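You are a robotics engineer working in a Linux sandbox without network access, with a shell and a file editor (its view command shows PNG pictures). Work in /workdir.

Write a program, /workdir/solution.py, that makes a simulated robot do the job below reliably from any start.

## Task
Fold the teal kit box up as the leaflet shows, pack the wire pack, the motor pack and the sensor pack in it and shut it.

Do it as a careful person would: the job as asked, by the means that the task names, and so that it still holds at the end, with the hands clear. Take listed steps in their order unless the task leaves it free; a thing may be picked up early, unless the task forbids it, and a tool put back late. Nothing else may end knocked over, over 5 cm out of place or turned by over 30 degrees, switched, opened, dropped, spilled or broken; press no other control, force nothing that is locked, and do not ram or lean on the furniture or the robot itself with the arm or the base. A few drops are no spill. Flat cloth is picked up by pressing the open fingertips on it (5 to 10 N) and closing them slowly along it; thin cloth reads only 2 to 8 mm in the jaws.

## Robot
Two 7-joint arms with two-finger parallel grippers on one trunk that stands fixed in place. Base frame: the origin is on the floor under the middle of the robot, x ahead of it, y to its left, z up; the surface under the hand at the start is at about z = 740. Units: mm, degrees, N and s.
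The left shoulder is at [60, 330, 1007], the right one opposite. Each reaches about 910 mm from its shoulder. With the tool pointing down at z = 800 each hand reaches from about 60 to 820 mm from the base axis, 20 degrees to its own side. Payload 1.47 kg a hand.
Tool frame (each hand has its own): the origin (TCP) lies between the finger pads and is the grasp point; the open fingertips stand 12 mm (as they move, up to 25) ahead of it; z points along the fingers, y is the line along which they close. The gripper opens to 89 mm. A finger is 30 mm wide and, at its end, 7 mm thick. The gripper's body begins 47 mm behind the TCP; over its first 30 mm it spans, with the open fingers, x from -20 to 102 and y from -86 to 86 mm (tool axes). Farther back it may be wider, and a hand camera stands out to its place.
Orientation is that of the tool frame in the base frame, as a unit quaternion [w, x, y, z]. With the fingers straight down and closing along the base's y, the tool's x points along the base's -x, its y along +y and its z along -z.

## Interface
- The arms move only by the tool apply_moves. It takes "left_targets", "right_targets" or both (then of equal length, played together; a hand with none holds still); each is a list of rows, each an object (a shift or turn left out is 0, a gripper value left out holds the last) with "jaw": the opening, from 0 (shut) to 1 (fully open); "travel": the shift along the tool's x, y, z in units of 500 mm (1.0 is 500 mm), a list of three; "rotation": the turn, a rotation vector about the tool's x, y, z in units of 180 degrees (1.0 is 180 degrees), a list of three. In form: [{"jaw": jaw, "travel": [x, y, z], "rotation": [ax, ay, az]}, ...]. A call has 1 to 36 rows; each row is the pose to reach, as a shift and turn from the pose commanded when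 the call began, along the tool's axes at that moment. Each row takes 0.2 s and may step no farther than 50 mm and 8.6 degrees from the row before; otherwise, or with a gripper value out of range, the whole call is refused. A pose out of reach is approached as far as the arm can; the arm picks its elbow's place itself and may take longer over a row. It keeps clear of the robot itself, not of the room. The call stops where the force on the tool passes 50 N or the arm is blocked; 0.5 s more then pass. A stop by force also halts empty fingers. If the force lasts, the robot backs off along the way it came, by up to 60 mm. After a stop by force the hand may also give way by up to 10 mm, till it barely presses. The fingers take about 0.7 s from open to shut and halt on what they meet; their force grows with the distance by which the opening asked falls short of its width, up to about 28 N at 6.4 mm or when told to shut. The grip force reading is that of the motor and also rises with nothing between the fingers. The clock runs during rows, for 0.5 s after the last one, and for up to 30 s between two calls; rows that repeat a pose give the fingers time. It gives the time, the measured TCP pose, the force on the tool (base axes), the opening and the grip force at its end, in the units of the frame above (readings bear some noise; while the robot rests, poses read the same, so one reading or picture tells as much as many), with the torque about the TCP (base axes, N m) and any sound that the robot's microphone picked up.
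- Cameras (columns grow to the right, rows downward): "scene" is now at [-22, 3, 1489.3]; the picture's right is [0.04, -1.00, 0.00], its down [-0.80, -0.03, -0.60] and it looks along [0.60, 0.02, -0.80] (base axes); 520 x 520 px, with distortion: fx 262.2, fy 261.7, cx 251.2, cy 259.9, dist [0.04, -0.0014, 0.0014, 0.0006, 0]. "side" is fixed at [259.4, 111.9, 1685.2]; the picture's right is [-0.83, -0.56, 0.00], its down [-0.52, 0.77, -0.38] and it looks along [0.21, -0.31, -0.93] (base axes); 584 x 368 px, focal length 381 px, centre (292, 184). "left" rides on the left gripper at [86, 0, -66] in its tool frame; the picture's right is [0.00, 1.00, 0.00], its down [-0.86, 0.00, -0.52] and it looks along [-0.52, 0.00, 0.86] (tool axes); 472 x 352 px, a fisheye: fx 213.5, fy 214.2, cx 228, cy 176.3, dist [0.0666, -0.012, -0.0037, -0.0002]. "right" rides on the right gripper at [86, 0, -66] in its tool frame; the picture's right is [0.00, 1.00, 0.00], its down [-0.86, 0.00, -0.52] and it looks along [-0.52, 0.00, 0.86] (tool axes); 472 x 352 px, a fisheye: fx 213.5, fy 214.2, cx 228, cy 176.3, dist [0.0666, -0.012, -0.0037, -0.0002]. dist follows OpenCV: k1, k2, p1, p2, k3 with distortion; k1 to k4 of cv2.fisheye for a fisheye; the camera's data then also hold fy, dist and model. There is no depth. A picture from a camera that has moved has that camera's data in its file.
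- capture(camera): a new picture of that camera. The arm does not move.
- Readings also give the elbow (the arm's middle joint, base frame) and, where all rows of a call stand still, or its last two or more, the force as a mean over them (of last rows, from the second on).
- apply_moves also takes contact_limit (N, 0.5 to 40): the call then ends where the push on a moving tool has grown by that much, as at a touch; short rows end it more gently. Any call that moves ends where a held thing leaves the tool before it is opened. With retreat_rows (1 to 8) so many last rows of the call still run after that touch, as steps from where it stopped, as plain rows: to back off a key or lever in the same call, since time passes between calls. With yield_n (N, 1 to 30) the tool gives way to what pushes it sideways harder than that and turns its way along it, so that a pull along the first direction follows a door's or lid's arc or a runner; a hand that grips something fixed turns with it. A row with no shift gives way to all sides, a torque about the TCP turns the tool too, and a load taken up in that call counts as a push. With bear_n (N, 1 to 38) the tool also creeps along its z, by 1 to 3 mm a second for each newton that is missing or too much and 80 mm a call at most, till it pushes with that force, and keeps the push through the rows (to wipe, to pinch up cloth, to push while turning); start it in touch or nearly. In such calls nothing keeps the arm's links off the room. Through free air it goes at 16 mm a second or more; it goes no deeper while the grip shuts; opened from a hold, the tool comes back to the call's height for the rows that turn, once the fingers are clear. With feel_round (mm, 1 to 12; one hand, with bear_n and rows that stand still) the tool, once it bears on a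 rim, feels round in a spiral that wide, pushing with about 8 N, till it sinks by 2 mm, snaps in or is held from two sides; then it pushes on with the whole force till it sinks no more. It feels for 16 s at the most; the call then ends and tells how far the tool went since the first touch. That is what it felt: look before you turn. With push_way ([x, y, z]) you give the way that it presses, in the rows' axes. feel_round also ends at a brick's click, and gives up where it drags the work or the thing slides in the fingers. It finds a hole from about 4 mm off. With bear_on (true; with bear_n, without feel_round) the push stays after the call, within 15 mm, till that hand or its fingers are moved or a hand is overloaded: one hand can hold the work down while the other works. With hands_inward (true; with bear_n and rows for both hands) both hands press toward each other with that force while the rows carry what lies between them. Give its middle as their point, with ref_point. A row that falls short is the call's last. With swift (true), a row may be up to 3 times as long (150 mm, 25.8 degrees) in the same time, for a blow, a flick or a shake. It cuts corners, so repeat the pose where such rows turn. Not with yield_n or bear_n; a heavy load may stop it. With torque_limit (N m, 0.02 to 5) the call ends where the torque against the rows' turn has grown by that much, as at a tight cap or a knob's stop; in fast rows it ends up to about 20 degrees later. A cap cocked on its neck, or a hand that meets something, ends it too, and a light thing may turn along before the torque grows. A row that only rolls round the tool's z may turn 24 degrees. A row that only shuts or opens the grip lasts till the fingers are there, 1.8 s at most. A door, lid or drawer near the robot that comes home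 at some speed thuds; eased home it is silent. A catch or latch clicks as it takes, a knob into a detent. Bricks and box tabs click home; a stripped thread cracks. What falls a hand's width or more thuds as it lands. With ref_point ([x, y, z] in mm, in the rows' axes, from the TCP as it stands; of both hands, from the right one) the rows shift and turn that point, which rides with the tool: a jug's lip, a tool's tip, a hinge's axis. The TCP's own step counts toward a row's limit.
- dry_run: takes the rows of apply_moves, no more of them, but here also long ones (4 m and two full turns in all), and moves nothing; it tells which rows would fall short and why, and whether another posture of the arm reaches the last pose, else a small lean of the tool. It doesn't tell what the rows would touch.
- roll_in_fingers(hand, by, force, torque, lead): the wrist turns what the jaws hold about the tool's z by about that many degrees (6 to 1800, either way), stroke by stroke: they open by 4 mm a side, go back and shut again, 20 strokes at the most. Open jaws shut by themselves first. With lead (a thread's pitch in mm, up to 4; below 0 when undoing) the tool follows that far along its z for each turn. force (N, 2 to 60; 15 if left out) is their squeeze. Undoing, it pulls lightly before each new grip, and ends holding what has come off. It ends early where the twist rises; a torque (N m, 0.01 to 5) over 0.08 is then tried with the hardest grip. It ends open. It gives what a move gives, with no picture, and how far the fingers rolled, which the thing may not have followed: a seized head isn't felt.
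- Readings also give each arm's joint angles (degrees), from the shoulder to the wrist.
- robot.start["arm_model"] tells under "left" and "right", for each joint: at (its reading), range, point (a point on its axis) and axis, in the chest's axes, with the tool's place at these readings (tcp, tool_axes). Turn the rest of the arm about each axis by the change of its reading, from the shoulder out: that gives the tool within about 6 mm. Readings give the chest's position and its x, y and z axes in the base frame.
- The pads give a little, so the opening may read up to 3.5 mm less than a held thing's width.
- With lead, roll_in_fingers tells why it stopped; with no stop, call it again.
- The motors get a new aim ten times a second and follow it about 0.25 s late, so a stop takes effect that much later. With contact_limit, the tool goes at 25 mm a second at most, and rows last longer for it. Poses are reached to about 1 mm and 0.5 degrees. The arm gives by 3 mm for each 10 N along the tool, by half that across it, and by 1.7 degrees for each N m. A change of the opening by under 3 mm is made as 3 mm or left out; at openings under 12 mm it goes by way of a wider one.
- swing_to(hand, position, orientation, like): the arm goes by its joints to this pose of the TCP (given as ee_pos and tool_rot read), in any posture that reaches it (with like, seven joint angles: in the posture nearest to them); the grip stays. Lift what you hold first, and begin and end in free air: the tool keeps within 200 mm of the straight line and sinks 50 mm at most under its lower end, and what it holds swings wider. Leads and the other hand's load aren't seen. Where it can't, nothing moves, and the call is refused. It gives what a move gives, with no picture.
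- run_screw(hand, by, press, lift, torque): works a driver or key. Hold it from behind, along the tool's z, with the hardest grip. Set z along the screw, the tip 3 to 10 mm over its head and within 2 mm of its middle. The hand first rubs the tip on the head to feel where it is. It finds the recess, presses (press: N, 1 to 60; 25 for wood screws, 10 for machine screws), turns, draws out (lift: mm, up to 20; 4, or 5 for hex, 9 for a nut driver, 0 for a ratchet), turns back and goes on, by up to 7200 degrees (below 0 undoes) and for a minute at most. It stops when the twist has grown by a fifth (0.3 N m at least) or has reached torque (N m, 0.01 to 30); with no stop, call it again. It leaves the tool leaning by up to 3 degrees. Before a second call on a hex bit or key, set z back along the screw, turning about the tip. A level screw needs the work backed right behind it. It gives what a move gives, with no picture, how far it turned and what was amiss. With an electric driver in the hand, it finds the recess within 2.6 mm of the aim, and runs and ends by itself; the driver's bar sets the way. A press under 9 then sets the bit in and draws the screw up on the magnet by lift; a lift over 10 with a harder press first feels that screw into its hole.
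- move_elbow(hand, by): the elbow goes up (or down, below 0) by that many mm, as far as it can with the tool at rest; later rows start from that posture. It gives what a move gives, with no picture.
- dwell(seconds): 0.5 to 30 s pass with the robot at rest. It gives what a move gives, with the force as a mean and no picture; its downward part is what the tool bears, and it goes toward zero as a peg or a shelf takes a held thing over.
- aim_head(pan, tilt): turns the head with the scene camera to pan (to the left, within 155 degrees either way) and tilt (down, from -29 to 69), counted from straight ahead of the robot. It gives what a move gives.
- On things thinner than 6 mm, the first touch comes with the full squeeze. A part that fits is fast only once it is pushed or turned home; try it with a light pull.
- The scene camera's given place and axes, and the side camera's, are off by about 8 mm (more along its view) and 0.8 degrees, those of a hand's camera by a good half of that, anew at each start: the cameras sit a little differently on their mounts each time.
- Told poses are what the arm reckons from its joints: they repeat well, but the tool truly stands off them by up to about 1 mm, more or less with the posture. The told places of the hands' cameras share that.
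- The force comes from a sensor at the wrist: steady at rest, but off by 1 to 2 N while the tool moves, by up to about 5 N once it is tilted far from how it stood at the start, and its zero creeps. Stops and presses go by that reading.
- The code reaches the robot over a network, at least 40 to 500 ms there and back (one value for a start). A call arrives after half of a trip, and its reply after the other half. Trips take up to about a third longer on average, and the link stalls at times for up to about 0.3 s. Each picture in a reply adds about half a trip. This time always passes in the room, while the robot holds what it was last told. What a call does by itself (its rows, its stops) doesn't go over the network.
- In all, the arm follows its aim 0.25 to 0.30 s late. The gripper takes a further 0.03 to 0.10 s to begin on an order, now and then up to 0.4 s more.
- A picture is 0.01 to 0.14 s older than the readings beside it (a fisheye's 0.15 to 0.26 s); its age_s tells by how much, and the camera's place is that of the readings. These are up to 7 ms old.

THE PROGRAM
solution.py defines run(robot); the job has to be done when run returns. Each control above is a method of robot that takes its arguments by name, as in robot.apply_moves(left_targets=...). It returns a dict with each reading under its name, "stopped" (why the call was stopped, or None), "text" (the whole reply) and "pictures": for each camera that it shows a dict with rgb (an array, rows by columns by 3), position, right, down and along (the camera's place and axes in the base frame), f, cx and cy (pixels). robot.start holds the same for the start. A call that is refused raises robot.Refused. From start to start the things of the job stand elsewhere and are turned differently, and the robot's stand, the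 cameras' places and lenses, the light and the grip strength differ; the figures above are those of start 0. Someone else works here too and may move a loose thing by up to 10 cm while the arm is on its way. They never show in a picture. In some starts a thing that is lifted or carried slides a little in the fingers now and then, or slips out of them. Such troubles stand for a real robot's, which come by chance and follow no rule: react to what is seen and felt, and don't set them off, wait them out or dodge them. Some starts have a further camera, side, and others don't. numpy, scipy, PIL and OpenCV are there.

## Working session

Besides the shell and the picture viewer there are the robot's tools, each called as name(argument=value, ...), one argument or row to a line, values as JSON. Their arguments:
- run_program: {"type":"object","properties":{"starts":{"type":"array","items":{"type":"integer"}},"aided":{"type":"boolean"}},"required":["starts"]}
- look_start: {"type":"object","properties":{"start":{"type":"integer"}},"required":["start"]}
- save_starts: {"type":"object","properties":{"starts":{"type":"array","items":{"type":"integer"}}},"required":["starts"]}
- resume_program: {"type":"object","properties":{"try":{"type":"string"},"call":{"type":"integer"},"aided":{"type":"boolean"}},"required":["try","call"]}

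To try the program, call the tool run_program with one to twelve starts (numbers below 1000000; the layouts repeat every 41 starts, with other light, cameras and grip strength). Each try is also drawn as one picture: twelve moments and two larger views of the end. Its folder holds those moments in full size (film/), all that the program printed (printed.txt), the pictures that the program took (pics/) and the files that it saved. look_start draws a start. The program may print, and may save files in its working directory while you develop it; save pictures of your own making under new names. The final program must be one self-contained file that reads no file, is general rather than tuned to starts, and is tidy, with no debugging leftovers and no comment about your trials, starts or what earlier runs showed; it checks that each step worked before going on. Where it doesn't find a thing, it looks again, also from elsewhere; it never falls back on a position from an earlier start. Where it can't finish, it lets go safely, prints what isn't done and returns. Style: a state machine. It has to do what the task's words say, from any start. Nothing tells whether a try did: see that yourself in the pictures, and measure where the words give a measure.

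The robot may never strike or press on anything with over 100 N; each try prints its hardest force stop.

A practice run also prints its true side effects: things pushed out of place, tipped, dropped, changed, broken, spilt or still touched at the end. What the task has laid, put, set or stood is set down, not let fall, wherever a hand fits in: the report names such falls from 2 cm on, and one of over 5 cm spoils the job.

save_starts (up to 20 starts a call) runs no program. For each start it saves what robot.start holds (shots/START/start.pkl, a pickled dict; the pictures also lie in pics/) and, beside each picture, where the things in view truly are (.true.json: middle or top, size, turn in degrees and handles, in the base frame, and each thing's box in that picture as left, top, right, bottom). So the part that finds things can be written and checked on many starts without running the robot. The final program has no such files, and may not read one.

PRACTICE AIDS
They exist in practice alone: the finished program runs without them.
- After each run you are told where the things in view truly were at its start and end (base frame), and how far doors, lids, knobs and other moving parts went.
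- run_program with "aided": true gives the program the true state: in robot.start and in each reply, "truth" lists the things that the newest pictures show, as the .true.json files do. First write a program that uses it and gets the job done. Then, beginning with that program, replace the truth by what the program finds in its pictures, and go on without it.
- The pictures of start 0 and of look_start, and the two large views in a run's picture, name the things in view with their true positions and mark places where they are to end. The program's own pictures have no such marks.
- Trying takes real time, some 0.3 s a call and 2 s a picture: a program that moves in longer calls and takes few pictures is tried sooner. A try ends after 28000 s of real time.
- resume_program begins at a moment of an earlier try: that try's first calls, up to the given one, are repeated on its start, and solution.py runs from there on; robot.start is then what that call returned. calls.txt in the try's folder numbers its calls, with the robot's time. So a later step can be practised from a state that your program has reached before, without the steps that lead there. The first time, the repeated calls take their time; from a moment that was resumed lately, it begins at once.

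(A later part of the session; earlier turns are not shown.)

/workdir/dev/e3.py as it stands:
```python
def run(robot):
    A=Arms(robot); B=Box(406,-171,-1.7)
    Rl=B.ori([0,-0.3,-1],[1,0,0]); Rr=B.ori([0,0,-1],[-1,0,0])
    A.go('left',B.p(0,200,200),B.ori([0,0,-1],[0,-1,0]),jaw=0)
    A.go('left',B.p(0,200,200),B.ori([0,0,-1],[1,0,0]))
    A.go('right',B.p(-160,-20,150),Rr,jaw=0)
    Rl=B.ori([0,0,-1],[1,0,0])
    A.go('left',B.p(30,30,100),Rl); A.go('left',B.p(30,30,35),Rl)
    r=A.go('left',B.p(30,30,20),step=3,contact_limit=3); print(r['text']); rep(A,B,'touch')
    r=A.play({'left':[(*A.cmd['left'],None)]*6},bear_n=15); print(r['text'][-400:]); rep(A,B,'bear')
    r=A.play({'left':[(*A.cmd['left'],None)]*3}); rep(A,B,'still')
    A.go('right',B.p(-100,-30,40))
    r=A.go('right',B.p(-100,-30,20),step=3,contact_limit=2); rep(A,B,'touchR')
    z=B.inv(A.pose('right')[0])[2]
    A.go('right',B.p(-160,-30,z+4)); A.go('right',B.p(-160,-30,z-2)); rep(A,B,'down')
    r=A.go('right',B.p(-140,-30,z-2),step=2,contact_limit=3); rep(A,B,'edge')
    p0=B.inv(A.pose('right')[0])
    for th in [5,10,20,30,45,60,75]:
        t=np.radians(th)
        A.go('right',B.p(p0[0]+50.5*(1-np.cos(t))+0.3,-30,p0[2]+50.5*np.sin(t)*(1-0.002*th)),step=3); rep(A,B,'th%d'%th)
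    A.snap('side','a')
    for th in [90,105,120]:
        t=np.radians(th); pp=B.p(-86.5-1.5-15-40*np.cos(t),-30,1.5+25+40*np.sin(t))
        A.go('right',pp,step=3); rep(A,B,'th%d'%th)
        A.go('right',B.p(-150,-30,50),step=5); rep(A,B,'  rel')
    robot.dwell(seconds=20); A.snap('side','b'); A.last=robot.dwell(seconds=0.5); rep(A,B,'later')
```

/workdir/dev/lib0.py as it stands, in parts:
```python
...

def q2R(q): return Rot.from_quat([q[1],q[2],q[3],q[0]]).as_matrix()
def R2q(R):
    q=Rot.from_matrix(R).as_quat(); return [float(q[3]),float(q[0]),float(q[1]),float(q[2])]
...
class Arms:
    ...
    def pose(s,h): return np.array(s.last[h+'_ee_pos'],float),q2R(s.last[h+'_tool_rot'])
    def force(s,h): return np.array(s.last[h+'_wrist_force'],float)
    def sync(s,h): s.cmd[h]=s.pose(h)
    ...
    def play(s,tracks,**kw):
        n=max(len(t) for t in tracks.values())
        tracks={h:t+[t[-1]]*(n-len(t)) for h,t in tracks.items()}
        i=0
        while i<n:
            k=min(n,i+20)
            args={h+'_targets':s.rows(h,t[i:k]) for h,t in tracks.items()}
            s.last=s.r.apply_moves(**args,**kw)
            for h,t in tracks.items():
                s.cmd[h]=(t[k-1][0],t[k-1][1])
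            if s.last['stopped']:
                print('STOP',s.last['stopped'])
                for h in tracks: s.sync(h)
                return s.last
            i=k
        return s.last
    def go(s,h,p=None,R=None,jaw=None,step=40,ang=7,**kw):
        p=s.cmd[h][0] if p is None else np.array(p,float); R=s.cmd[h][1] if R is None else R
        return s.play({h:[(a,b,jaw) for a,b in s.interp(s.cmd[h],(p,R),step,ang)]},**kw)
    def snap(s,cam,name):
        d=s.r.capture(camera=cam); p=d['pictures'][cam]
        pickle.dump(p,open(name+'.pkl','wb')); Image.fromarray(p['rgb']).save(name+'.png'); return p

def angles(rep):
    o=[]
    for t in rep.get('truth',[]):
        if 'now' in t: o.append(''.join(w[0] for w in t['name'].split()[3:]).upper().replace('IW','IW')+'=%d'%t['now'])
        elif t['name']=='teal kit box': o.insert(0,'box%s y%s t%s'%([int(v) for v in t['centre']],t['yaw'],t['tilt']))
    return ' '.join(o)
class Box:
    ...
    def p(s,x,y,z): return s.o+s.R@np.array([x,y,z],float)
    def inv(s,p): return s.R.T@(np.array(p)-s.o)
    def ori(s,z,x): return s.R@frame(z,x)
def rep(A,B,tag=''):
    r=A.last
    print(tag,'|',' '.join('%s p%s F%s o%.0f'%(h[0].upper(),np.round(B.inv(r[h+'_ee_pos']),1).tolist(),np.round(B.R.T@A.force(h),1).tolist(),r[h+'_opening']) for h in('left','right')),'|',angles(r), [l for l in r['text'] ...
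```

```bash
cd /workdir; grep -v -E "^(right_|chest|head|left_(tool|elb|joint|grip))" runs/006_start0/printed.txt | cut -c1-170 | head -30; cat runs/006_start0/calls.txt | head -16
```

```text
STOP stopped in row 5 (left hand): the force on the tool changed by as much as was asked; the commanded pose now lies on the row's line, as far along as the tool got
time: 13.7
left_ee_pos: [437.8, -142.1, 767.2]
left_wrist_force: [0.0, 0.0, 0.4]
left_torque: [0.0, -0.01, 0.01]
left_opening: 0.0
left joints allow a turn about the tool's z of: [260.0, -150.0]
stopped in row 5 (left hand): the force on the tool changed by as much as was asked; the commanded pose now lies on the row's line, as far along as the tool got
touch | L p[30.9, 29.8, 27.2] F[0.0, 0.0, 0.4] o0 R p[-160.0, -19.8, 149.9] F[0.0, 0.0, -0.1] o0 | box[406, -172, 741] y178.0 t0 FW=0 LS=0 WT=0 LFE=0 IW=0 BW=0 RS=0 LBE=0
0.02, 0.01]
left joints allow a turn about the tool's z of: [260.0, -150.0]
bear | L p[32.0, 28.7, 26.8] F[-3.5, 3.7, 14.9] o0 R p[-160.2, -19.6, 150.0] F[0.1, 0.0, -0.1] o0 | box[407, -173, 741] y178.0 t0 FW=0 LS=0 WT=0 LFE=0 IW=0 BW=0 RS=0 LBE=
still | L p[32.0, 28.6, 26.8] F[-3.1, 3.5, 14.8] o0 R p[-160.2, -19.6, 150.0] F[0.1, -0.2, 0.1] o0 | box[407, -173, 741] y178.0 t0 FW=0 LS=0 WT=0 LFE=0 IW=0 BW=0 RS=0 LBE
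STOP stopped in row 7 (right hand): the force on the tool changed by as much as was asked; the commanded pose now lies on the row's line, as far along as the tool got
touchR | L p[32.0, 28.8, 27.2] F[0.3, 0.1, 0.5] o0 R p[-101.0, -29.9, 27.3] F[-0.2, -0.4, 1.0] o0 | box[407, -173, 741] y178.0 t0 RS=0 RBE=0 FW=0 LS=0 WT=0 LFE=0 BW=0 RFE
down | L p[32.0, 28.5, 27.2] F[0.0, 0.0, 0.7] o0 R p[-159.8, -30.5, 25.2] F[0.1, -0.1, -0.1] o0 | box[407, -173, 741] y178.0 t0 RS=0 FW=0 RBE=0 LS=0 WT=0 LFE=0 IW=0 BW=0 
edge | L p[32.0, 28.6, 27.2] F[0.5, 0.2, 0.8] o0 R p[-139.4, -30.2, 25.2] F[-0.8, -0.2, 0.3] o0 | box[419, -173, 741] y179.0 t0 RS=0 FW=0 RBE=0 LS=0 WT=0 LFE=0 IW=0 BW=0 
th5 | L p[32.1, 28.5, 27.2] F[0.4, -0.1, 0.6] o0 R p[-138.4, -30.2, 29.5] F[-0.3, 0.1, 0.1] o0 | box[419, -173, 741] y179.0 t0 RS=0 FW=0 RBE=0 LS=0 WT=0 LFE=0 IW=0 BW=0 R
th10 | L p[32.1, 28.5, 27.2] F[0.6, 0.0, 0.7] o0 R p[-137.4, -30.1, 33.8] F[0.0, 0.0, -0.1] o0 | box[419, -173, 741] y179.0 t0 RS=0 FW=0 RBE=0 LS=0 WT=0 LFE=0 IW=0 BW=0 R
th20 | L p[32.1, 28.5, 27.2] F[0.3, -0.2, 0.8] o0 R p[-135.1, -29.9, 41.7] F[0.2, -0.3, 0.0] o0 | box[419, -173, 741] y179.0 t0 RS=0 FW=0 RBE=0 LS=0 WT=0 LFE=0 IW=0 BW=0 
th30 | L p[32.1, 28.5, 27.2] F[0.2, 0.0, 0.6] o0 R p[-131.5, -29.8, 48.1] F[0.1, -0.2, -0.1] o0 | box[419, -173, 741] y179.0 t0 RS=0 FW=0 RBE=0 LS=0 WT=0 LFE=0 IW=0 BW=0 
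th45 | L p[32.1, 28.5, 27.2] F[0.3, -0.2, 0.5] o0 R p[-123.7, -29.6, 57.0] F[0.0, -0.2, 0.0] o0 | box[419, -173, 741] y179.0 t0 RS=0 FW=0 RBE=0 LS=0 WT=0 LFE=0 IW=0 BW=0 
th60 | L p[32.1, 28.5, 27.2] F[0.4, 0.2, 0.7] o0 R p[-113.1, -30.5, 62.8] F[0.0, 0.0, 0.2] o0 | box[419, -173, 741] y179.0 t0 RS=0 FW=0 RBE=0 LS=0 WT=0 LFE=0 IW=0 BW=0 RF
th75 | L p[32.1, 28.5, 27.2] F[0.3, 0.2, 0.6] o0 R p[-100.9, -29.6, 66.4] F[-0.1, -0.0, 0.0] o0 | box[419, -173, 741] y179.0 t0 RS=0 FW=0 RBE=0 LS=0 WT=0 LFE=0 IW=0 BW=0 
th90 | L p[32.1, 28.5, 27.2] F[0.2, 0.1, 0.6] o0 R p[-102.1, -29.6, 66.4] F[0.0, 0.0, 0.1] o0 | box[419, -173, 741] y179.0 t0 RS=0 FW=0 RBE=0 LS=0 WT=0 LFE=0 IW=0 BW=0 RF
  rel | L p[32.1, 28.5, 27.2] F[0.4, 0.0, 0.5] o0 R p[-149.1, -30.2, 49.7] F[0.1, 0.1, 0.2] o0 | box[419, -173, 741] y179.0 t0 FW=0 RS=0 RBE=0 LS=0 WT=0 LFE=0 IW=0 BW=0 R
th105 | L p[32.1, 28.6, 27.2] F[0.3, 0.1, 0.5] o0 R p[-92.5, -29.6, 64.8] F[0.2, 0.1, 0.2] o0 | box[419, -173, 741] y179.0 t0 RS=0 FW=0 RBE=0 LS=0 WT=0 LFE=0 IW=0 BW=0 RF
  rel | L p[32.1, 28.6, 27.2] F[0.3, 0.4, 0.6] o0 R p[-149.3, -30.4, 50.0] F[0.1, 0.0, 0.2] o0 | box[419, -173, 741] y179.0 t0 FW=0 RS=0 RBE=0 LS=0 WT=0 LFE=0 IW=0 BW=0 R
th120 | L p[32.1, 28.6, 27.2] F[0.4, 0.0, 0.0] o0 R p[-82.2, -30.3, 60.7] F[0.3, 0.2, 0.0] o0 | box[419, -173, 741] y179.0 t0 RS=0 FW=0 RBE=0 LS=0 WT=0 LFE=0 IW=0 BW=0 RF
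  rel | L p[32.1, 28.6, 27.2] F[0.5, 0.2, 0.3] o0 R p[-149.3, -30.0, 49.7] F[0.1, -0.1, 0.0] o0 | box[419, -173, 741] y179.0 t0 FW=0 RS=0 RBE=0 LS=0 WT=0 LFE=0 IW=0 BW=0 
1 3.2 s apply_moves
2 6.5 s apply_moves
3 8.5 s apply_moves
4 10.9 s apply_moves
5 12.1 s apply_moves
6 13.7 s apply_moves
7 15.6 s apply_moves
8 16.8 s apply_moves
9 18.2 s apply_moves
10 20.1 s apply_moves
11 21.1 s apply_moves
12 22.0 s apply_moves
13 24.8 s apply_moves
14 25.8 s apply_moves
15 26.9 s apply_moves
16 28.1 s apply_moves
```

```bash
cd /workdir/dev && python3 - <<'E'
s=open('lib0.py').read()
s=s.replace("print('STOP',s.last['stopped'])","log('STOP',s.last['stopped'][:70])")
s=s.replace("    print(tag,'|'","    log(tag,'|'")
s=s.replace("def q2R(q)","def log(*a):\n    with open('log.txt','a') as f: print(*a,file=f)\ndef q2R(q)",1)
s=s.replace("""np.round(B.inv(r[h+'_ee_pos']),1).tolist(),np.round(B.R.T@A.force(h),1).tolist()""","""fv(B.inv(r[h+'_ee_pos'])),fv(B.R.T@A.force(h))""")
s=s.replace("""if 'now' in t: o.append(""","""if 'now' in t and abs(t['now'])<1: pass
        elif 'now' in t: o.append(""")
s=s.replace("""[l for l in r['text'].split('\\n') if ('sound' in l or 'hear' in l or 'reach' in l)])""","""*[l[:150] for l in r['text'].split('\\n') if ('sound' in l or 'hear' in l or 'reach' in l)])""")
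s+="\ndef fv(v): return '('+' '.join('%.1f'%x for x in v)+')'\n"
open('lib0.py','w').write(s)
s=open('e3.py').read()
s=s.replace("print(r['text']); ","").replace("bear_n=15); print(r['text'][-400:])","bear_n=20,bear_on=True)").replace("    r=A.play({'left':[(*A.cmd['left'],None)]*3}); rep(A,B,'still')\n","")
s=s.replace("A.go('right',B.p(-100,-30,40))","A.go('right',B.p(-100,-30,40)); rep(A,B,'over')")
open('e3.py','w').write(s)
E
cat lib0.py e3.py > ../solution.py
cat > /workdir/L <<'E'
#!/bin/bash
d=$(ls -d /workdir/runs/* | tail -1); echo $d; cat $d/log.txt | tail -${1:-100}
E
chmod +x /workdir/L
```

```text
(no output)
```

run_program(
  starts=[0],
  aided=true,
)

```text
start 0: the program ran to its end; ended at 75 s after 30 calls; force stops 0; side effects: starter box is still touched; picture: runs/007_start0/film.png
truly, at the start (base frame, mm): teal kit box middle [406.0, -171.0, 741.0], turned 178.0 degrees; wire pack middle [482.0, 66.0, 749.0], turned -66.0 degrees; teal kit box inside top [406.0, -173.0, 743.0], turned 178.0 degrees; motor pack middle [600.0, 105.0, 751.0], turned 123.0 degrees; sensor pack middle [630.0, 4.0, 749.0], turned 116.0 degrees; teal kit box inner wall middle [410.0, -17.0, 741.0], turned to -0.0 degrees (shut 90.0, open 0.0); teal kit box wall top middle [409.0, -45.0, 741.0], turned to -0.0 degrees (shut 90.0, open 0.0); teal kit box front wall middle [409.0, -74.0, 741.0], turned to -0.0 degrees (shut 90.0, open 0.0); teal kit box left front ear middle [521.0, -77.0, 741.0], turned to -0.0 degrees (shut 90.0, open 0.0); teal kit box back wall middle [403.0, -269.0, 741.0], turned to -0.0 degrees (shut 90.0, open 0.0); teal kit box right back ear middle [291.0, -265.0, 741.0], turned to 0.0 degrees (shut 90.0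, open 0.0); teal kit box lid middle [400.0, -361.0, 741.0], turned to -0.0 degrees (shut 90.0, open 0.0); teal kit box right front ear middle [297.0, -71.0, 741.0], turned to -0.0 degrees (shut 90.0, open 0.0); teal kit box right side middle [294.0, -168.0, 741.0], turned to -0.0 degrees (shut 90.0, open 0.0); teal kit box left back ear middle [515.0, -271.0, 741.0], turned to 0.0 degrees (shut 90.0, open 0.0); teal kit box left side middle [518.0, -175.0, 741.0], turned to -0.0 degrees (shut 90.0, open 0.0)
truly, at the end (base frame, mm): teal kit box middle [409.0, -175.0, 741.0], turned 178.0 degrees; wire pack middle [482.0, 66.0, 749.0], turned -66.0 degrees; teal kit box inside top [409.0, -176.0, 743.0], turned 178.0 degrees; motor pack middle [600.0, 105.0, 751.0], turned 123.0 degrees; sensor pack middle [630.0, 4.0, 749.0], turned 116.0 degrees; teal kit box right side middle [297.0, -172.0, 742.0], turned to 0.4 degrees (shut 90.0, open 0.0); teal kit box front wall middle [411.0, -77.0, 742.0], turned to 0.0 degrees (shut 90.0, open 0.0); teal kit box left side middle [521.0, -178.0, 741.0], turned to 0.0 degrees (shut 90.0, open 0.0); teal kit box right back ear middle [294.0, -268.0, 742.0], turned to 0.0 degrees (shut 90.0, open 0.0); teal kit box wall top middle [412.0, -49.0, 742.0], turned to -0.0 degrees (shut 90.0, open 0.0); teal kit box left front ear middle [523.0, -80.0, 742.0], turned to 0.0 degrees (shut 90.0, open 0.0); teal kit box inner wall middle [413.0, -20.0, 742.0], turned to -0.0 degrees (shut 90.0, open 0.0); teal kit box back wall middle [406.0, -272.0, 741.0], turned to 0.0 degrees (shut 90.0, open 0.0); teal kit box right front ear middle [299.0, -74.0, 742.0], turned to 0.0 degrees (shut 90.0, open 0.0); teal kit box left back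 ear middle [518.0, -275.0, 742.0], turned to 0.0 degrees (shut 90.0, open 0.0); teal kit box right lid wing middle [302.0, -364.0, 742.0], turned to -0.0 degrees (shut 90.0, open 0.0)
truly, parts that move: teal kit box inner wall turns from 90 (shut) to 0 (open) degrees: -0 at the start, -0 to -0 on the way, -0 at the end; teal kit box wall top turns from 90 (shut) to 0 (open) degrees: -0 at the start, -0 to -0 on the way, -0 at the end; teal kit box front wall turns from 90 (shut) to 0 (open) degrees: -0 at the start, -0 to -0 on the way, 0 at the end; teal kit box left front ear turns from 90 (shut) to 0 (open) degrees: -0 at the start, -0 to -0 on the way, 0 at the end; teal kit box back wall turns from 90 (shut) to 0 (open) degrees: -0 at the start, -0 to -0 on the way, 0 at the end; teal kit box right back ear turns from 90 (shut) to 0 (open) degrees: 0 at the start, 0 to 0 on the way, 0 at the end; teal kit box lid turns from 90 (shut) to 0 (open) degrees: -0 at the start, -0 to -0 on the way, -0 at the end; teal kit box right front ear turns from 90 (shut) to 0 (open) degrees: -0 at the start, -0 to -0 on the way, 0 at the end
```

```bash
/workdir/L
```

```text
/workdir/runs/007_start0
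STOP stopped in row 5 (left hand): the force on the tool changed by as much
touch | L p(30.9 29.8 27.2) F(0.0 0.0 0.4) o0 R p(-160.0 -19.8 149.9) F(0.0 0.0 -0.1) o0 | box[406, -172, 741] y178.0 t0
bear | L p(32.3 28.4 26.8) F(-5.2 5.9 20.0) o0 R p(-160.2 -19.6 150.1) F(0.1 0.0 -0.1) o0 | box[407, -173, 741] y178.0 t0
over | L p(32.3 28.3 26.8) F(-5.2 5.8 20.1) o0 R p(-100.9 -30.2 40.8) F(-0.0 0.2 0.1) o0 | box[407, -173, 741] y178.0 t0
STOP stopped in row 7 (right hand): the force on the tool changed by as muc
touchR | L p(32.4 28.2 26.8) F(-4.8 5.4 19.7) o0 R p(-101.5 -29.7 27.1) F(-0.0 0.3 0.1) o0 | box[407, -173, 741] y178.0 t0
down | L p(32.5 28.1 26.8) F(-4.4 5.5 19.9) o0 R p(-159.1 -30.4 25.3) F(0.0 -0.1 0.1) o0 | box[407, -173, 741] y178.0 t0
STOP stopped in row 7 (right hand): the force on the tool changed by as muc
edge | L p(33.5 27.5 26.8) F(-3.0 3.9 20.1) o0 R p(-150.6 -30.7 25.2) F(0.1 0.0 0.0) o0 | box[408, -174, 741] y178.0 t0
th5 | L p(33.5 27.5 26.8) F(-3.1 4.1 20.0) o0 R p(-150.3 -29.1 30.0) F(0.0 -0.1 0.0) o0 | box[408, -174, 741] y178.0 t0
th10 | L p(33.5 27.5 26.8) F(-3.3 4.1 20.2) o0 R p(-149.3 -29.5 33.2) F(0.2 0.0 0.0) o0 | box[408, -174, 741] y178.0 t0
th20 | L p(33.5 27.4 26.8) F(-2.9 4.0 20.0) o0 R p(-146.8 -29.4 41.6) F(-0.1 0.2 0.1) o0 | box[408, -174, 741] y178.0 t0
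th30 | L p(33.5 27.4 26.8) F(-3.0 3.9 19.9) o0 R p(-143.1 -29.1 49.1) F(0.2 -0.1 -0.2) o0 | box[408, -174, 741] y178.0 t0
th45 | L p(33.6 27.4 26.8) F(-2.7 3.8 20.0) o0 R p(-135.4 -29.7 57.4) F(0.1 0.1 -0.2) o0 | box[408, -174, 741] y178.0 t0
th60 | L p(33.6 27.3 26.8) F(-2.6 4.1 20.1) o0 R p(-125.0 -29.2 63.5) F(0.1 -0.2 0.2) o0 | box[408, -174, 741] y178.0 t0
th75 | L p(33.6 27.3 26.8) F(-2.8 3.6 19.8) o0 R p(-112.9 -29.8 66.9) F(-0.2 -0.1 0.1) o0 | box[408, -174, 741] y178.0 t0
th90 | L p(33.6 27.3 26.8) F(-2.6 3.5 20.0) o0 R p(-102.8 -29.6 66.5) F(0.1 0.1 0.0) o0 | box[408, -174, 741] y178.0 t0
  rel | L p(33.7 27.2 26.8) F(-2.3 3.5 19.9) o0 R p(-149.5 -29.4 49.6) F(0.0 -0.3 0.1) o0 | box[408, -174, 741] y178.0 t0
th105 | L p(33.7 27.1 26.8) F(-2.2 3.2 19.6) o0 R p(-92.1 -29.6 65.2) F(-0.1 0.2 0.0) o0 | box[408, -174, 741] y178.0 t0
  rel | L p(33.7 27.1 26.8) F(-2.3 3.4 19.7) o0 R p(-149.7 -29.1 50.2) F(0.1 0.1 0.2) o0 | box[408, -174, 741] y178.0 t0
th120 | L p(33.8 27.0 26.8) F(-1.9 3.3 19.5) o0 R p(-83.0 -29.9 61.2) F(0.2 0.1 -0.1) o0 | box[409, -174, 741] y178.0 t0
  rel | L p(33.8 27.0 26.8) F(-2.0 2.9 19.4) o0 R p(-149.8 -29.2 49.8) F(0.1 0.1 0.2) o0 | box[409, -175, 741] y178.0 t0
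later | L p(33.9 26.7 26.8) F(-1.6 2.6 19.4) o0 R p(-149.6 -29.2 49.8) F(0.2 0.0 0.4) o0 | box[409, -175, 741] y178.0 t0
```

```bash
cd /workdir/dev && cat > e3.py <<'E'
def run(robot):
    A=Arms(robot); B=Box(406,-171,-1.7)
    Rr=B.ori([0,0,-1],[-1,0,0])
    A.go('left',B.p(0,200,200),B.ori([0,0,-1],[0,-1,0]),jaw=0)
    A.go('left',B.p(0,200,200),B.ori([0,0,-1],[1,0,0]))
    A.go('right',B.p(-160,-20,150),Rr,jaw=0)
    Rl=B.ori([0,0,-1],[1,0,0])
    A.go('left',B.p(30,30,100),Rl); A.go('left',B.p(30,30,35),Rl)
    A.go('left',B.p(30,30,21),step=3); rep(A,B,'press')
    A.go('right',B.p(-160,-30,40)); rep(A,B,'over')
    def ang(n):
        return [t['now'] for t in A.last['truth'] if t['name'].endswith(n)][0]
    for k,inter in enumerate([1,2,3]):
        z=25.2
        A.go('right',B.p(-160,-30,z)); rep(A,B,'down')
        r=A.go('right',B.p(-140,-30,z),step=2,contact_limit=3); rep(A,B,'edge')
        p0=B.inv(A.pose('right')[0]); A.sync('right')
        A.go('right',B.p(p0[0]+inter,-30,p0[2])); rep(A,B,'push %d'%inter)
        for th in [3,6,10,20,30,45,60,75]:
            t=np.radians(th)
            A.go('right',B.p(p0[0]+50.5*(1-np.cos(t))+inter,-30,p0[2]+50.5*np.sin(t)*(1-0.002*th)),step=3); rep(A,B,'th%d'%th)
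            if th==10 and ang('right side')<3: break
        else: break
        A.go('right',B.p(-160,-30,40))
    else: return
    A.snap('side','a')
    x0=p0[0]+15+50.5
    for th in [90,105,120,140]:
        t=np.radians(th); pp=B.p(x0-1.5-15-40*np.cos(t),-30,1.5+25+40*np.sin(t))
        A.go('right',pp,step=3); rep(A,B,'th%d'%th)
        A.go('right',B.p(-150,-30,50),step=5); rep(A,B,'  rel')
        A.go('right',B.p(-120,-30,65),step=5)
    A.go('right',B.p(-150,-30,50),step=5)
    A.last=robot.dwell(seconds=20); rep(A,B,'later')
    A.last=robot.dwell(seconds=30); rep(A,B,'later');A.snap('side','b')
E
cat lib0.py e3.py > ../solution.py
```

```text
(no output)
```

run_program(
  starts=[0],
  aided=true,
)

```text
start 0: the program ran to its end; ended at 38 s after 28 calls; force stops 0; side effects: starter box is still touched; picture: runs/008_start0/film.png
truly, at the start (base frame, mm): teal kit box middle [406.0, -171.0, 741.0], turned 178.0 degrees; wire pack middle [482.0, 66.0, 749.0], turned -66.0 degrees; teal kit box inside top [406.0, -173.0, 743.0], turned 178.0 degrees; motor pack middle [600.0, 105.0, 751.0], turned 123.0 degrees; sensor pack middle [630.0, 4.0, 749.0], turned 116.0 degrees; teal kit box inner wall middle [410.0, -17.0, 741.0], turned to -0.0 degrees (shut 90.0, open 0.0); teal kit box wall top middle [409.0, -45.0, 741.0], turned to -0.0 degrees (shut 90.0, open 0.0); teal kit box front wall middle [409.0, -74.0, 741.0], turned to -0.0 degrees (shut 90.0, open 0.0); teal kit box left front ear middle [521.0, -77.0, 741.0], turned to -0.0 degrees (shut 90.0, open 0.0); teal kit box back wall middle [403.0, -269.0, 741.0], turned to -0.0 degrees (shut 90.0, open 0.0); teal kit box right back ear middle [291.0, -265.0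, 741.0], turned to 0.0 degrees (shut 90.0, open 0.0); teal kit box lid middle [400.0, -361.0, 741.0], turned to -0.0 degrees (shut 90.0, open 0.0); teal kit box right front ear middle [297.0, -71.0, 741.0], turned to -0.0 degrees (shut 90.0, open 0.0); teal kit box right side middle [294.0, -168.0, 741.0], turned to -0.0 degrees (shut 90.0, open 0.0); teal kit box left back ear middle [515.0, -271.0, 741.0], turned to 0.0 degrees (shut 90.0, open 0.0); teal kit box left side middle [518.0, -175.0, 741.0], turned to -0.0 degrees (shut 90.0, open 0.0)
truly, at the end (base frame, mm): teal kit box middle [422.0, -174.0, 741.0], turned 179.0 degrees; wire pack middle [482.0, 66.0, 749.0], turned -66.0 degrees; teal kit box inside top [422.0, -175.0, 743.0], turned 179.0 degrees; motor pack middle [600.0, 105.0, 751.0], turned 123.0 degrees; sensor pack middle [630.0, 4.0, 749.0], turned 116.0 degrees; teal kit box front wall middle [424.0, -76.0, 742.0], turned to 0.0 degrees (shut 90.0, open 0.0); teal kit box right side middle [310.0, -171.0, 742.0], turned to 0.0 degrees (shut 90.0, open 0.0); teal kit box wall top middle [424.0, -47.0, 742.0], turned to -0.0 degrees (shut 90.0, open 0.0); teal kit box right back ear middle [308.0, -268.0, 742.0], turned to 0.0 degrees (shut 90.0, open 0.0); teal kit box left side middle [534.0, -176.0, 742.0], turned to 0.0 degrees (shut 90.0, open 0.0); teal kit box left front ear middle [536.0, -78.0, 742.0], turned to 0.0 degrees (shut 90.0, open 0.0); teal kit box inner wall middle [425.0, -19.0, 742.0], turned to -0.0 degrees (shut 90.0, open 0.0); teal kit box back wall middle [420.0, -271.0, 741.0], turned to -0.0 degrees (shut 90.0, open 0.0); teal kit box right front ear middle [312.0, -74.0, 742.0], turned to 0.0 degrees (shut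 90.0, open 0.0); teal kit box left back ear middle [532.0, -273.0, 742.0], turned to 0.0 degrees (shut 90.0, open 0.0); teal kit box right lid wing middle [316.0, -364.0, 741.0], turned to 0.0 degrees (shut 90.0, open 0.0)
truly, parts that move: teal kit box inner wall turns from 90 (shut) to 0 (open) degrees: -0 at the start, -0 to -0 on the way, -0 at the end; teal kit box wall top turns from 90 (shut) to 0 (open) degrees: -0 at the start, -0 to -0 on the way, -0 at the end; teal kit box front wall turns from 90 (shut) to 0 (open) degrees: -0 at the start, -0 to -0 on the way, 0 at the end; teal kit box left front ear turns from 90 (shut) to 0 (open) degrees: -0 at the start, -0 to -0 on the way, 0 at the end; teal kit box back wall turns from 90 (shut) to 0 (open) degrees: -0 at the start, -0 to -0 on the way, -0 at the end; teal kit box right back ear turns from 90 (shut) to 0 (open) degrees: 0 at the start, 0 to 0 on the way, 0 at the end; teal kit box lid turns from 90 (shut) to 0 (open) degrees: -0 at the start, -0 to -0 on the way, -0 at the end; teal kit box right front ear turns from 90 (shut) to 0 (open) degrees: -0 at the start, -0 to -0 on the way, 0 at the end
```

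```bash
/workdir/L
```

```text
/workdir/runs/008_start0
press | L p(31.3 29.3 27.0) F(-2.8 2.3 9.2) o0 R p(-160.1 -19.7 150.0) F(-0.2 -0.1 0.0) o0 | box[406, -172, 741] y178.0 t0
over | L p(31.4 29.3 27.0) F(-2.7 2.2 8.8) o0 R p(-160.3 -29.8 40.2) F(-0.2 -0.2 0.1) o0 | box[406, -172, 741] y178.0 t0
down | L p(31.3 29.2 26.9) F(-2.2 2.8 9.4) o0 R p(-160.6 -29.8 25.3) F(-0.1 -0.3 0.1) o0 | box[406, -172, 741] y178.0 t0
STOP stopped in row 7 (right hand): the force on the tool changed by as muc
edge | L p(31.7 29.3 27.2) F(-0.1 0.6 0.6) o0 R p(-151.0 -30.1 25.2) F(0.1 -0.3 0.2) o0 | box[408, -172, 741] y179.0 t0
push 1 | L p(31.9 29.0 27.2) F(-0.1 0.5 0.4) o0 R p(-150.5 -30.3 25.2) F(-0.2 -0.1 0.1) o0 | box[408, -172, 741] y179.0 t0
th3 | L p(31.9 29.0 27.2) F(0.1 0.3 0.1) o0 R p(-150.3 -29.9 27.4) F(0.2 0.1 0.1) o0 | box[408, -173, 742] y179.0 t0
th6 | L p(31.9 29.0 27.2) F(-0.2 0.6 0.1) o0 R p(-150.3 -29.3 30.9) F(-0.1 -0.2 0.0) o0 | box[408, -173, 742] y179.0 t0
th10 | L p(31.9 29.0 27.2) F(-0.0 0.5 0.1) o0 R p(-149.3 -29.3 33.7) F(0.1 0.2 -0.1) o0 | box[408, -173, 742] y179.0 t0
down | L p(31.9 29.0 27.2) F(-0.0 0.5 -0.1) o0 R p(-160.0 -29.9 25.4) F(0.2 0.0 0.1) o0 | box[408, -173, 742] y179.0 t0
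edge | L p(31.9 29.0 27.2) F(0.2 0.3 0.1) o0 R p(-140.7 -29.5 25.0) F(-0.5 -0.3 0.0) o0 | box[418, -173, 741] y179.0 t0
push 2 | L p(31.9 29.0 27.2) F(-0.0 0.7 0.1) o0 R p(-138.4 -30.3 25.0) F(-0.2 -0.0 0.0) o0 | box[420, -173, 741] y179.0 t0
th3 | L p(31.9 29.0 27.2) F(0.1 0.4 0.1) o0 R p(-138.4 -30.7 27.9) F(-0.3 -0.3 0.0) o0 | box[420, -173, 742] y179.0 t0
th6 | L p(31.9 29.0 27.2) F(-0.1 0.4 0.1) o0 R p(-138.3 -30.5 30.1) F(-0.0 0.1 0.0) o0 | box[420, -173, 742] y179.0 t0
th10 | L p(31.9 29.0 27.2) F(-0.3 0.4 0.1) o0 R p(-137.5 -30.3 33.5) F(0.0 0.0 0.3) o0 | box[420, -173, 742] y179.0 t0
down | L p(31.9 29.2 27.3) F(-0.2 0.8 0.4) o0 R p(-159.6 -30.1 25.8) F(-0.1 -0.1 0.4) o0 | box[420, -173, 741] y179.0 t0
edge | L p(31.9 29.2 27.3) F(-0.1 0.3 0.1) o0 R p(-139.7 -29.9 25.5) F(0.1 0.0 -0.1) o0 | box[420, -173, 741] y179.0 t0
push 3 | L p(32.0 29.3 27.3) F(0.3 0.6 0.3) o0 R p(-136.4 -30.7 25.6) F(-0.2 -0.0 0.0) o0 | box[422, -174, 742] y179.0 t0
th3 | L p(31.9 29.2 27.3) F(0.2 0.5 0.2) o0 R p(-136.3 -30.7 27.9) F(0.1 -0.1 0.0) o0 | box[422, -174, 742] y179.0 t0
th6 | L p(31.9 29.2 27.3) F(0.1 0.7 0.3) o0 R p(-136.2 -30.8 30.9) F(0.0 -0.2 0.3) o0 | box[422, -174, 741] y179.0 t0
th10 | L p(31.9 29.2 27.3) F(0.1 0.4 0.2) o0 R p(-135.4 -30.3 34.0) F(0.4 -0.1 0.1) o0 | box[422, -174, 741] y179.0 t0
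```

```bash
cd /workdir/dev && python3 - <<'E'
s=open('e3.py').read()
s=s.replace("A.go('left',B.p(30,30,21),step=3); rep(A,B,'press')","A.go('left',B.p(30,30,27),step=3); A.play({'left':[(*A.cmd['left'],None)]*6},bear_n=25,bear_on=True); rep(A,B,'press')")
s=s.replace("[1,2,3]","[1.5,2.5,4]")
open('e3.py','w').write(s)
E
cat lib0.py e3.py > ../solution.py
```

```text
(no output)
```

run_program(
  starts=[0],
  aided=true,
)

```text
start 0: the program ran to its end; ended at 40 s after 29 calls; force stops 0; side effects: starter box is still touched; picture: runs/009_start0/film.png
truly, at the start (base frame, mm): teal kit box middle [406.0, -171.0, 741.0], turned 178.0 degrees; wire pack middle [482.0, 66.0, 749.0], turned -66.0 degrees; teal kit box inside top [406.0, -173.0, 743.0], turned 178.0 degrees; motor pack middle [600.0, 105.0, 751.0], turned 123.0 degrees; sensor pack middle [630.0, 4.0, 749.0], turned 116.0 degrees; teal kit box inner wall middle [410.0, -17.0, 741.0], turned to -0.0 degrees (shut 90.0, open 0.0); teal kit box wall top middle [409.0, -45.0, 741.0], turned to -0.0 degrees (shut 90.0, open 0.0); teal kit box front wall middle [409.0, -74.0, 741.0], turned to -0.0 degrees (shut 90.0, open 0.0); teal kit box left front ear middle [521.0, -77.0, 741.0], turned to -0.0 degrees (shut 90.0, open 0.0); teal kit box back wall middle [403.0, -269.0, 741.0], turned to -0.0 degrees (shut 90.0, open 0.0); teal kit box right back ear middle [291.0, -265.0, 741.0], turned to 0.0 degrees (shut 90.0, open 0.0); teal kit box lid middle [400.0, -361.0, 741.0], turned to -0.0 degrees (shut 90.0, open 0.0); teal kit box right front ear middle [297.0, -71.0, 741.0], turned to -0.0 degrees (shut 90.0, open 0.0); teal kit box right side middle [294.0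, -168.0, 741.0], turned to -0.0 degrees (shut 90.0, open 0.0); teal kit box left back ear middle [515.0, -271.0, 741.0], turned to 0.0 degrees (shut 90.0, open 0.0); teal kit box left side middle [518.0, -175.0, 741.0], turned to -0.0 degrees (shut 90.0, open 0.0)
truly, at the end (base frame, mm): teal kit box middle [410.0, -176.0, 741.0], turned 179.0 degrees; wire pack middle [482.0, 66.0, 749.0], turned -66.0 degrees; teal kit box inside top [410.0, -178.0, 743.0], turned 179.0 degrees; motor pack middle [600.0, 105.0, 751.0], turned 123.0 degrees; sensor pack middle [630.0, 4.0, 749.0], turned 116.0 degrees; teal kit box right side middle [298.0, -174.0, 742.0], turned to 0.4 degrees (shut 90.0, open 0.0); teal kit box front wall middle [412.0, -79.0, 742.0], turned to 0.0 degrees (shut 90.0, open 0.0); teal kit box left side middle [522.0, -178.0, 741.0], turned to 0.1 degrees (shut 90.0, open 0.0); teal kit box right back ear middle [297.0, -271.0, 742.0], turned to 0.0 degrees (shut 90.0, open 0.0); teal kit box wall top middle [412.0, -50.0, 742.0], turned to -0.0 degrees (shut 90.0, open 0.0); teal kit box left front ear middle [524.0, -80.0, 742.0], turned to 0.0 degrees (shut 90.0, open 0.0); teal kit box inner wall middle [413.0, -21.0, 742.0], turned to -0.0 degrees (shut 90.0, open 0.0); teal kit box back wall middle [409.0, -273.0, 741.0], turned to 0.0 degrees (shut 90.0, open 0.0); teal kit box right front ear middle [300.0, -77.0, 742.0], turned to 0.0 degrees (shut 90.0, open 0.0); teal kit box left back ear middle [521.0, -274.0, 742.0], turned to 0.0 degrees (shut 90.0, open 0.0); teal kit box right lid wing middle [306.0, -367.0, 742.0], turned to -0.0 degrees (shut 90.0, open 0.0)
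truly, parts that move: teal kit box inner wall turns from 90 (shut) to 0 (open) degrees: -0 at the start, -0 to -0 on the way, -0 at the end; teal kit box wall top turns from 90 (shut) to 0 (open) degrees: -0 at the start, -0 to -0 on the way, -0 at the end; teal kit box front wall turns from 90 (shut) to 0 (open) degrees: -0 at the start, -0 to -0 on the way, 0 at the end; teal kit box left front ear turns from 90 (shut) to 0 (open) degrees: -0 at the start, -0 to -0 on the way, 0 at the end; teal kit box back wall turns from 90 (shut) to 0 (open) degrees: -0 at the start, -0 to -0 on the way, 0 at the end; teal kit box right back ear turns from 90 (shut) to 0 (open) degrees: 0 at the start, 0 to 0 on the way, 0 at the end; teal kit box lid turns from 90 (shut) to 0 (open) degrees: -0 at the start, -0 to -0 on the way, -0 at the end; teal kit box right front ear turns from 90 (shut) to 0 (open) degrees: -0 at the start, -0 to -0 on the way, 0 at the end
```

```bash
/workdir/L
```

```text
/workdir/runs/009_start0
press | L p(32.1 27.1 26.8) F(-5.4 7.4 25.6) o0 R p(-160.6 -19.7 150.6) F(0.2 0.1 0.0) o0 | box[407, -174, 741] y178.0 t0
over | L p(32.2 27.0 26.8) F(-5.5 7.0 25.6) o0 R p(-160.6 -30.4 40.7) F(-0.2 -0.1 0.1) o0 | box[408, -174, 741] y178.0 t0
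down | L p(32.2 27.0 26.8) F(-5.5 6.7 24.9) o0 R p(-160.2 -29.6 25.8) F(0.0 -0.1 0.0) o0 | box[408, -174, 741] y178.0 t0
STOP stopped in row 8 (right hand): the force on the tool changed by as muc
edge | L p(32.6 26.3 26.8) F(-4.6 5.9 24.9) o0 R p(-150.5 -29.7 25.7) F(-0.2 0.1 0.0) o0 | box[408, -174, 741] y178.0 t0
push 1 | L p(32.6 26.3 26.8) F(-4.3 5.9 24.8) o0 R p(-150.1 -29.6 25.6) F(-2.6 0.3 0.6) o0 | box[408, -174, 741] y178.0 t0
th3 | L p(32.8 26.1 26.8) F(-3.9 5.2 24.2) o0 R p(-149.6 -30.7 27.4) F(-2.0 -0.5 0.0) o0 | box[408, -175, 741] y179.0 t0 RS=1
th6 | L p(32.8 26.1 26.8) F(-3.7 4.8 24.5) o0 R p(-148.4 -29.9 31.2) F(-0.2 -0.1 -0.2) o0 | box[408, -175, 741] y179.0 t0
th10 | L p(32.8 26.0 26.8) F(-3.9 5.2 24.3) o0 R p(-147.8 -29.5 34.2) F(-0.1 -0.0 0.0) o0 | box[408, -175, 741] y179.0 t0
down | L p(32.9 26.0 26.8) F(-3.9 5.0 24.1) o0 R p(-159.7 -29.9 25.2) F(-0.0 0.1 0.1) o0 | box[408, -175, 741] y179.0 t0
STOP stopped in row 9 (right hand): the force on the tool changed by as muc
edge | L p(33.3 25.8 26.8) F(-3.1 4.2 23.7) o0 R p(-149.5 -29.9 24.9) F(0.0 0.0 0.2) o0 | box[409, -175, 741] y179.0 t0
push 2 | L p(33.3 25.8 26.8) F(-3.1 4.2 23.9) o0 R p(-149.1 -29.9 24.6) F(-4.3 0.1 1.8) o0 | box[409, -175, 741] y179.0 t0
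th3 | L p(33.3 25.8 26.8) F(-2.9 4.3 23.7) o0 R p(-149.0 -30.2 26.9) F(-3.0 0.5 -0.7) o0 | box[409, -175, 741] y179.0 t0 RS=2
th6 | L p(33.3 25.8 26.8) F(-2.7 4.1 23.7) o0 R p(-148.8 -30.5 29.1) F(-2.8 -0.2 -0.8) o0 | box[409, -175, 741] y179.0 t0 RS=4
th10 | L p(33.5 25.7 26.8) F(-2.8 4.3 23.5) o0 R p(-145.4 -29.4 33.9) F(-0.0 0.1 0.1) o0 | box[409, -175, 741] y179.0 t0
down | L p(33.5 25.7 26.8) F(-2.6 4.0 23.2) o0 R p(-159.9 -31.0 25.4) F(-0.0 0.1 0.2) o0 | box[409, -175, 741] y179.0 t0
STOP stopped in row 9 (right hand): the force on the tool changed by as muc
edge | L p(33.6 25.6 26.8) F(-2.3 3.6 23.4) o0 R p(-149.1 -30.0 25.0) F(-0.1 -0.2 -0.1) o0 | box[409, -175, 741] y179.0 t0
push 4 | L p(33.7 25.6 26.8) F(-2.0 3.6 23.3) o0 R p(-148.7 -30.1 24.8) F(-7.0 0.2 2.5) o0 | box[409, -175, 741] y179.0 t0
th3 | L p(34.2 25.3 26.8) F(-2.5 3.8 24.8) o0 R p(-148.0 -30.7 26.8) F(-5.4 0.1 -0.5) o0 | box[410, -176, 741] y179.0 t0 RS=2
th6 | L p(34.5 25.1 26.8) F(-2.0 3.5 24.4) o0 R p(-147.5 -31.1 28.6) F(-5.4 -0.1 -0.8) o0 | box[410, -176, 741] y179.0 t0 RS=4
th10 | L p(34.5 25.1 26.8) F(-1.9 3.8 24.4) o0 R p(-143.7 -29.5 34.1) F(0.1 0.0 0.2) o0 | box[410, -176, 741] y179.0 t0
```

```bash
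cd /workdir/dev && cat > e3.py <<'E'
def run(robot):
    A=Arms(robot); B=Box(406,-171,-1.7)
    al=np.radians(6)
    Rr=B.ori([np.sin(al),0,-np.cos(al)],[0,-1,0])
    Rl=B.ori([0,-0.3,-1],[1,0,0])
    A.go('left',B.p(0,200,200),B.ori([0,0,-1],[0,-1,0]),jaw=0)
    A.go('left',B.p(0,200,200),Rl)
    r=A.last=robot.swing_to(hand='right',position=list(B.p(-100,-80,250)),orientation=R2q(Rr)); A.sync('right'); log(r['right_joint angles'])
    A.go('left',B.p(30,50,100),Rl); A.go('left',B.p(30,50,35),Rl)
    A.go('left',B.p(30,50,29),step=3); A.play({'left':[(*A.cmd['left'],None)]*6},bear_n=25,bear_on=True); rep(A,B,'press')
    # pad's lower edge of the outer finger
    s=np.sign((B.R.T@Rr)[0,1]); off=Rr@np.array([-s*44.4,0,0])[[1,0,2]]+Rr@np.array([0,0,12.])
    def goto(x,z,**kw): return A.go('right',B.p(x,-40,z)-off,Rr,**kw)
    def now(): return B.inv(A.pose('right')[0]+off)
    goto(-150,20,jaw=1); rep(A,B,'over')
    goto(-150,6); goto(-150,-6,step=2,contact_limit=2); log(now())
    goto(-150,10); goto(-110,10); goto(-110,-6,step=2,contact_limit=2); log(now()); zt=now()[2]
    goto(-110,10)
    def ang(n):
        return [t['now'] for t in A.last['truth'] if t['name'].endswith(n)][0]
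    for k,inter in enumerate([2,4,4]):
        z=zt-2.2 if k<2 else zt-8
        goto(-150,12);goto(-150,z)
        goto(-130,z,step=2,contact_limit=3); rep(A,B,'edge')
        p0=now(); A.sync('right'); log(p0)
        goto(p0[0]+inter,z); rep(A,B,'push %d'%inter)
        for th in [3,6,10,15,20,30,45,60,75]:
            t=np.radians(th)
            goto(p0[0]+50.5*(1-np.cos(t))+inter,z+50.5*np.sin(t)*(1-0.002*th),step=2); rep(A,B,'th%d'%th)
            if th>=10 and ang('right side')<3: break
        else: break
    else: return
    A.snap('side','a')
    x0=p0[0]+50.5
    for th in [90,105,120,140]:
        t=np.radians(th)
        goto(x0-1.5-40*np.cos(t),1.5+40*np.sin(t),step=3); rep(A,B,'th%d'%th)
        goto(x0-45,30,step=5); rep(A,B,'  rel')
        goto(x0-20,38,step=5)
    goto(x0-45,30,step=5)
    A.last=robot.dwell(seconds=20); rep(A,B,'later')
    A.last=robot.dwell(seconds=30); rep(A,B,'later');A.snap('side','b')
E
cat lib0.py e3.py > ../solution.py
```

```text
(no output)
```

run_program(
  starts=[0],
  aided=true,
)

```text
start 0: the program ran to its end; ended at 148 s after 59 calls; force stops 0; side effects: starter box is still touched; picture: runs/010_start0/film.png
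truly, at the start (base frame, mm): teal kit box middle [406.0, -171.0, 741.0], turned 178.0 degrees; wire pack middle [482.0, 66.0, 749.0], turned -66.0 degrees; teal kit box inside top [406.0, -173.0, 743.0], turned 178.0 degrees; motor pack middle [600.0, 105.0, 751.0], turned 123.0 degrees; sensor pack middle [630.0, 4.0, 749.0], turned 116.0 degrees; teal kit box inner wall middle [410.0, -17.0, 741.0], turned to -0.0 degrees (shut 90.0, open 0.0); teal kit box wall top middle [409.0, -45.0, 741.0], turned to -0.0 degrees (shut 90.0, open 0.0); teal kit box front wall middle [409.0, -74.0, 741.0], turned to -0.0 degrees (shut 90.0, open 0.0); teal kit box left front ear middle [521.0, -77.0, 741.0], turned to -0.0 degrees (shut 90.0, open 0.0); teal kit box back wall middle [403.0, -269.0, 741.0], turned to -0.0 degrees (shut 90.0, open 0.0); teal kit box right back ear middle [291.0, -265.0, 741.0], turned to 0.0 degrees (shut 90.0, open 0.0); teal kit box lid middle [400.0, -361.0, 741.0], turned to -0.0 degrees (shut 90.0, open 0.0); teal kit box right front ear middle [297.0, -71.0, 741.0], turned to -0.0 degrees (shut 90.0, open 0.0); teal kit box right side middle [294.0, -168.0, 741.0], turned to -0.0 degrees (shut 90.0, open 0.0); teal kit box left back ear middle [515.0, -271.0, 741.0], turned to 0.0 degrees (shut 90.0, open 0.0); teal kit box left side middle [518.0, -175.0, 741.0], turned to -0.0 degrees (shut 90.0, open 0.0)
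truly, at the end (base frame, mm): teal kit box middle [414.0, -181.0, 741.0], turned 179.0 degrees; wire pack middle [482.0, 66.0, 749.0], turned -66.0 degrees; teal kit box inside top [414.0, -183.0, 743.0], turned 179.0 degrees; motor pack middle [600.0, 105.0, 751.0], turned 123.0 degrees; sensor pack middle [630.0, 4.0, 749.0], turned 116.0 degrees; teal kit box right side middle [318.0, -180.0, 765.0], turned to 68.7 degrees (shut 90.0, open 0.0); teal kit box front wall middle [414.0, -84.0, 742.0], turned to 0.1 degrees (shut 90.0, open 0.0); teal kit box right back ear middle [317.0, -277.0, 765.0], turned to -0.5 degrees (shut 90.0, open 0.0); teal kit box wall top middle [415.0, -55.0, 742.0], turned to -0.0 degrees (shut 90.0, open 0.0); teal kit box left front ear middle [526.0, -85.0, 742.0], turned to 0.0 degrees (shut 90.0, open 0.0); teal kit box left side middle [526.0, -182.0, 742.0], turned to 0.1 degrees (shut 90.0, open 0.0); teal kit box inner wall middle [415.0, -27.0, 742.0], turned to -0.0 degrees (shut 90.0, open 0.0); teal kit box back wall middle [413.0, -279.0, 741.0], turned to 0.0 degrees (shut 90.0, open 0.0); teal kit box right front ear middle [318.0, -83.0, 765.0], turned to -0.5 degrees (shut 90.0, open 0.0); teal kit box left back ear middle [525.0, -279.0, 742.0], turned to 0.0 degrees (shut 90.0, open 0.0); teal kit box right lid wing middle [310.0, -373.0, 742.0], turned to -0.0 degrees (shut 90.0, open 0.0)
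truly, parts that move: teal kit box inner wall turns from 90 (shut) to 0 (open) degrees: -0 at the start, -0 to -0 on the way, -0 at the end; teal kit box wall top turns from 90 (shut) to 0 (open) degrees: -0 at the start, -0 to -0 on the way, -0 at the end; teal kit box front wall turns from 90 (shut) to 0 (open) degrees: -0 at the start, -0 to 0.1 on the way, 0.1 at the end; teal kit box left front ear turns from 90 (shut) to 0 (open) degrees: -0 at the start, -0 to -0 on the way, 0 at the end; teal kit box back wall turns from 90 (shut) to 0 (open) degrees: -0 at the start, -0 to -0 on the way, 0 at the end; teal kit box right back ear turns from 90 (shut) to 0 (open) degrees: 0 at the start, -0.5 to 0.1 on the way, -0.5 at the end; teal kit box lid turns from 90 (shut) to 0 (open) degrees: -0 at the start, -0 to -0 on the way, -0 at the end; teal kit box right front ear turns from 90 (shut) to 0 (open) degrees: -0 at the start, -0.5 to 0.1 on the way, -0.5 at the end
```

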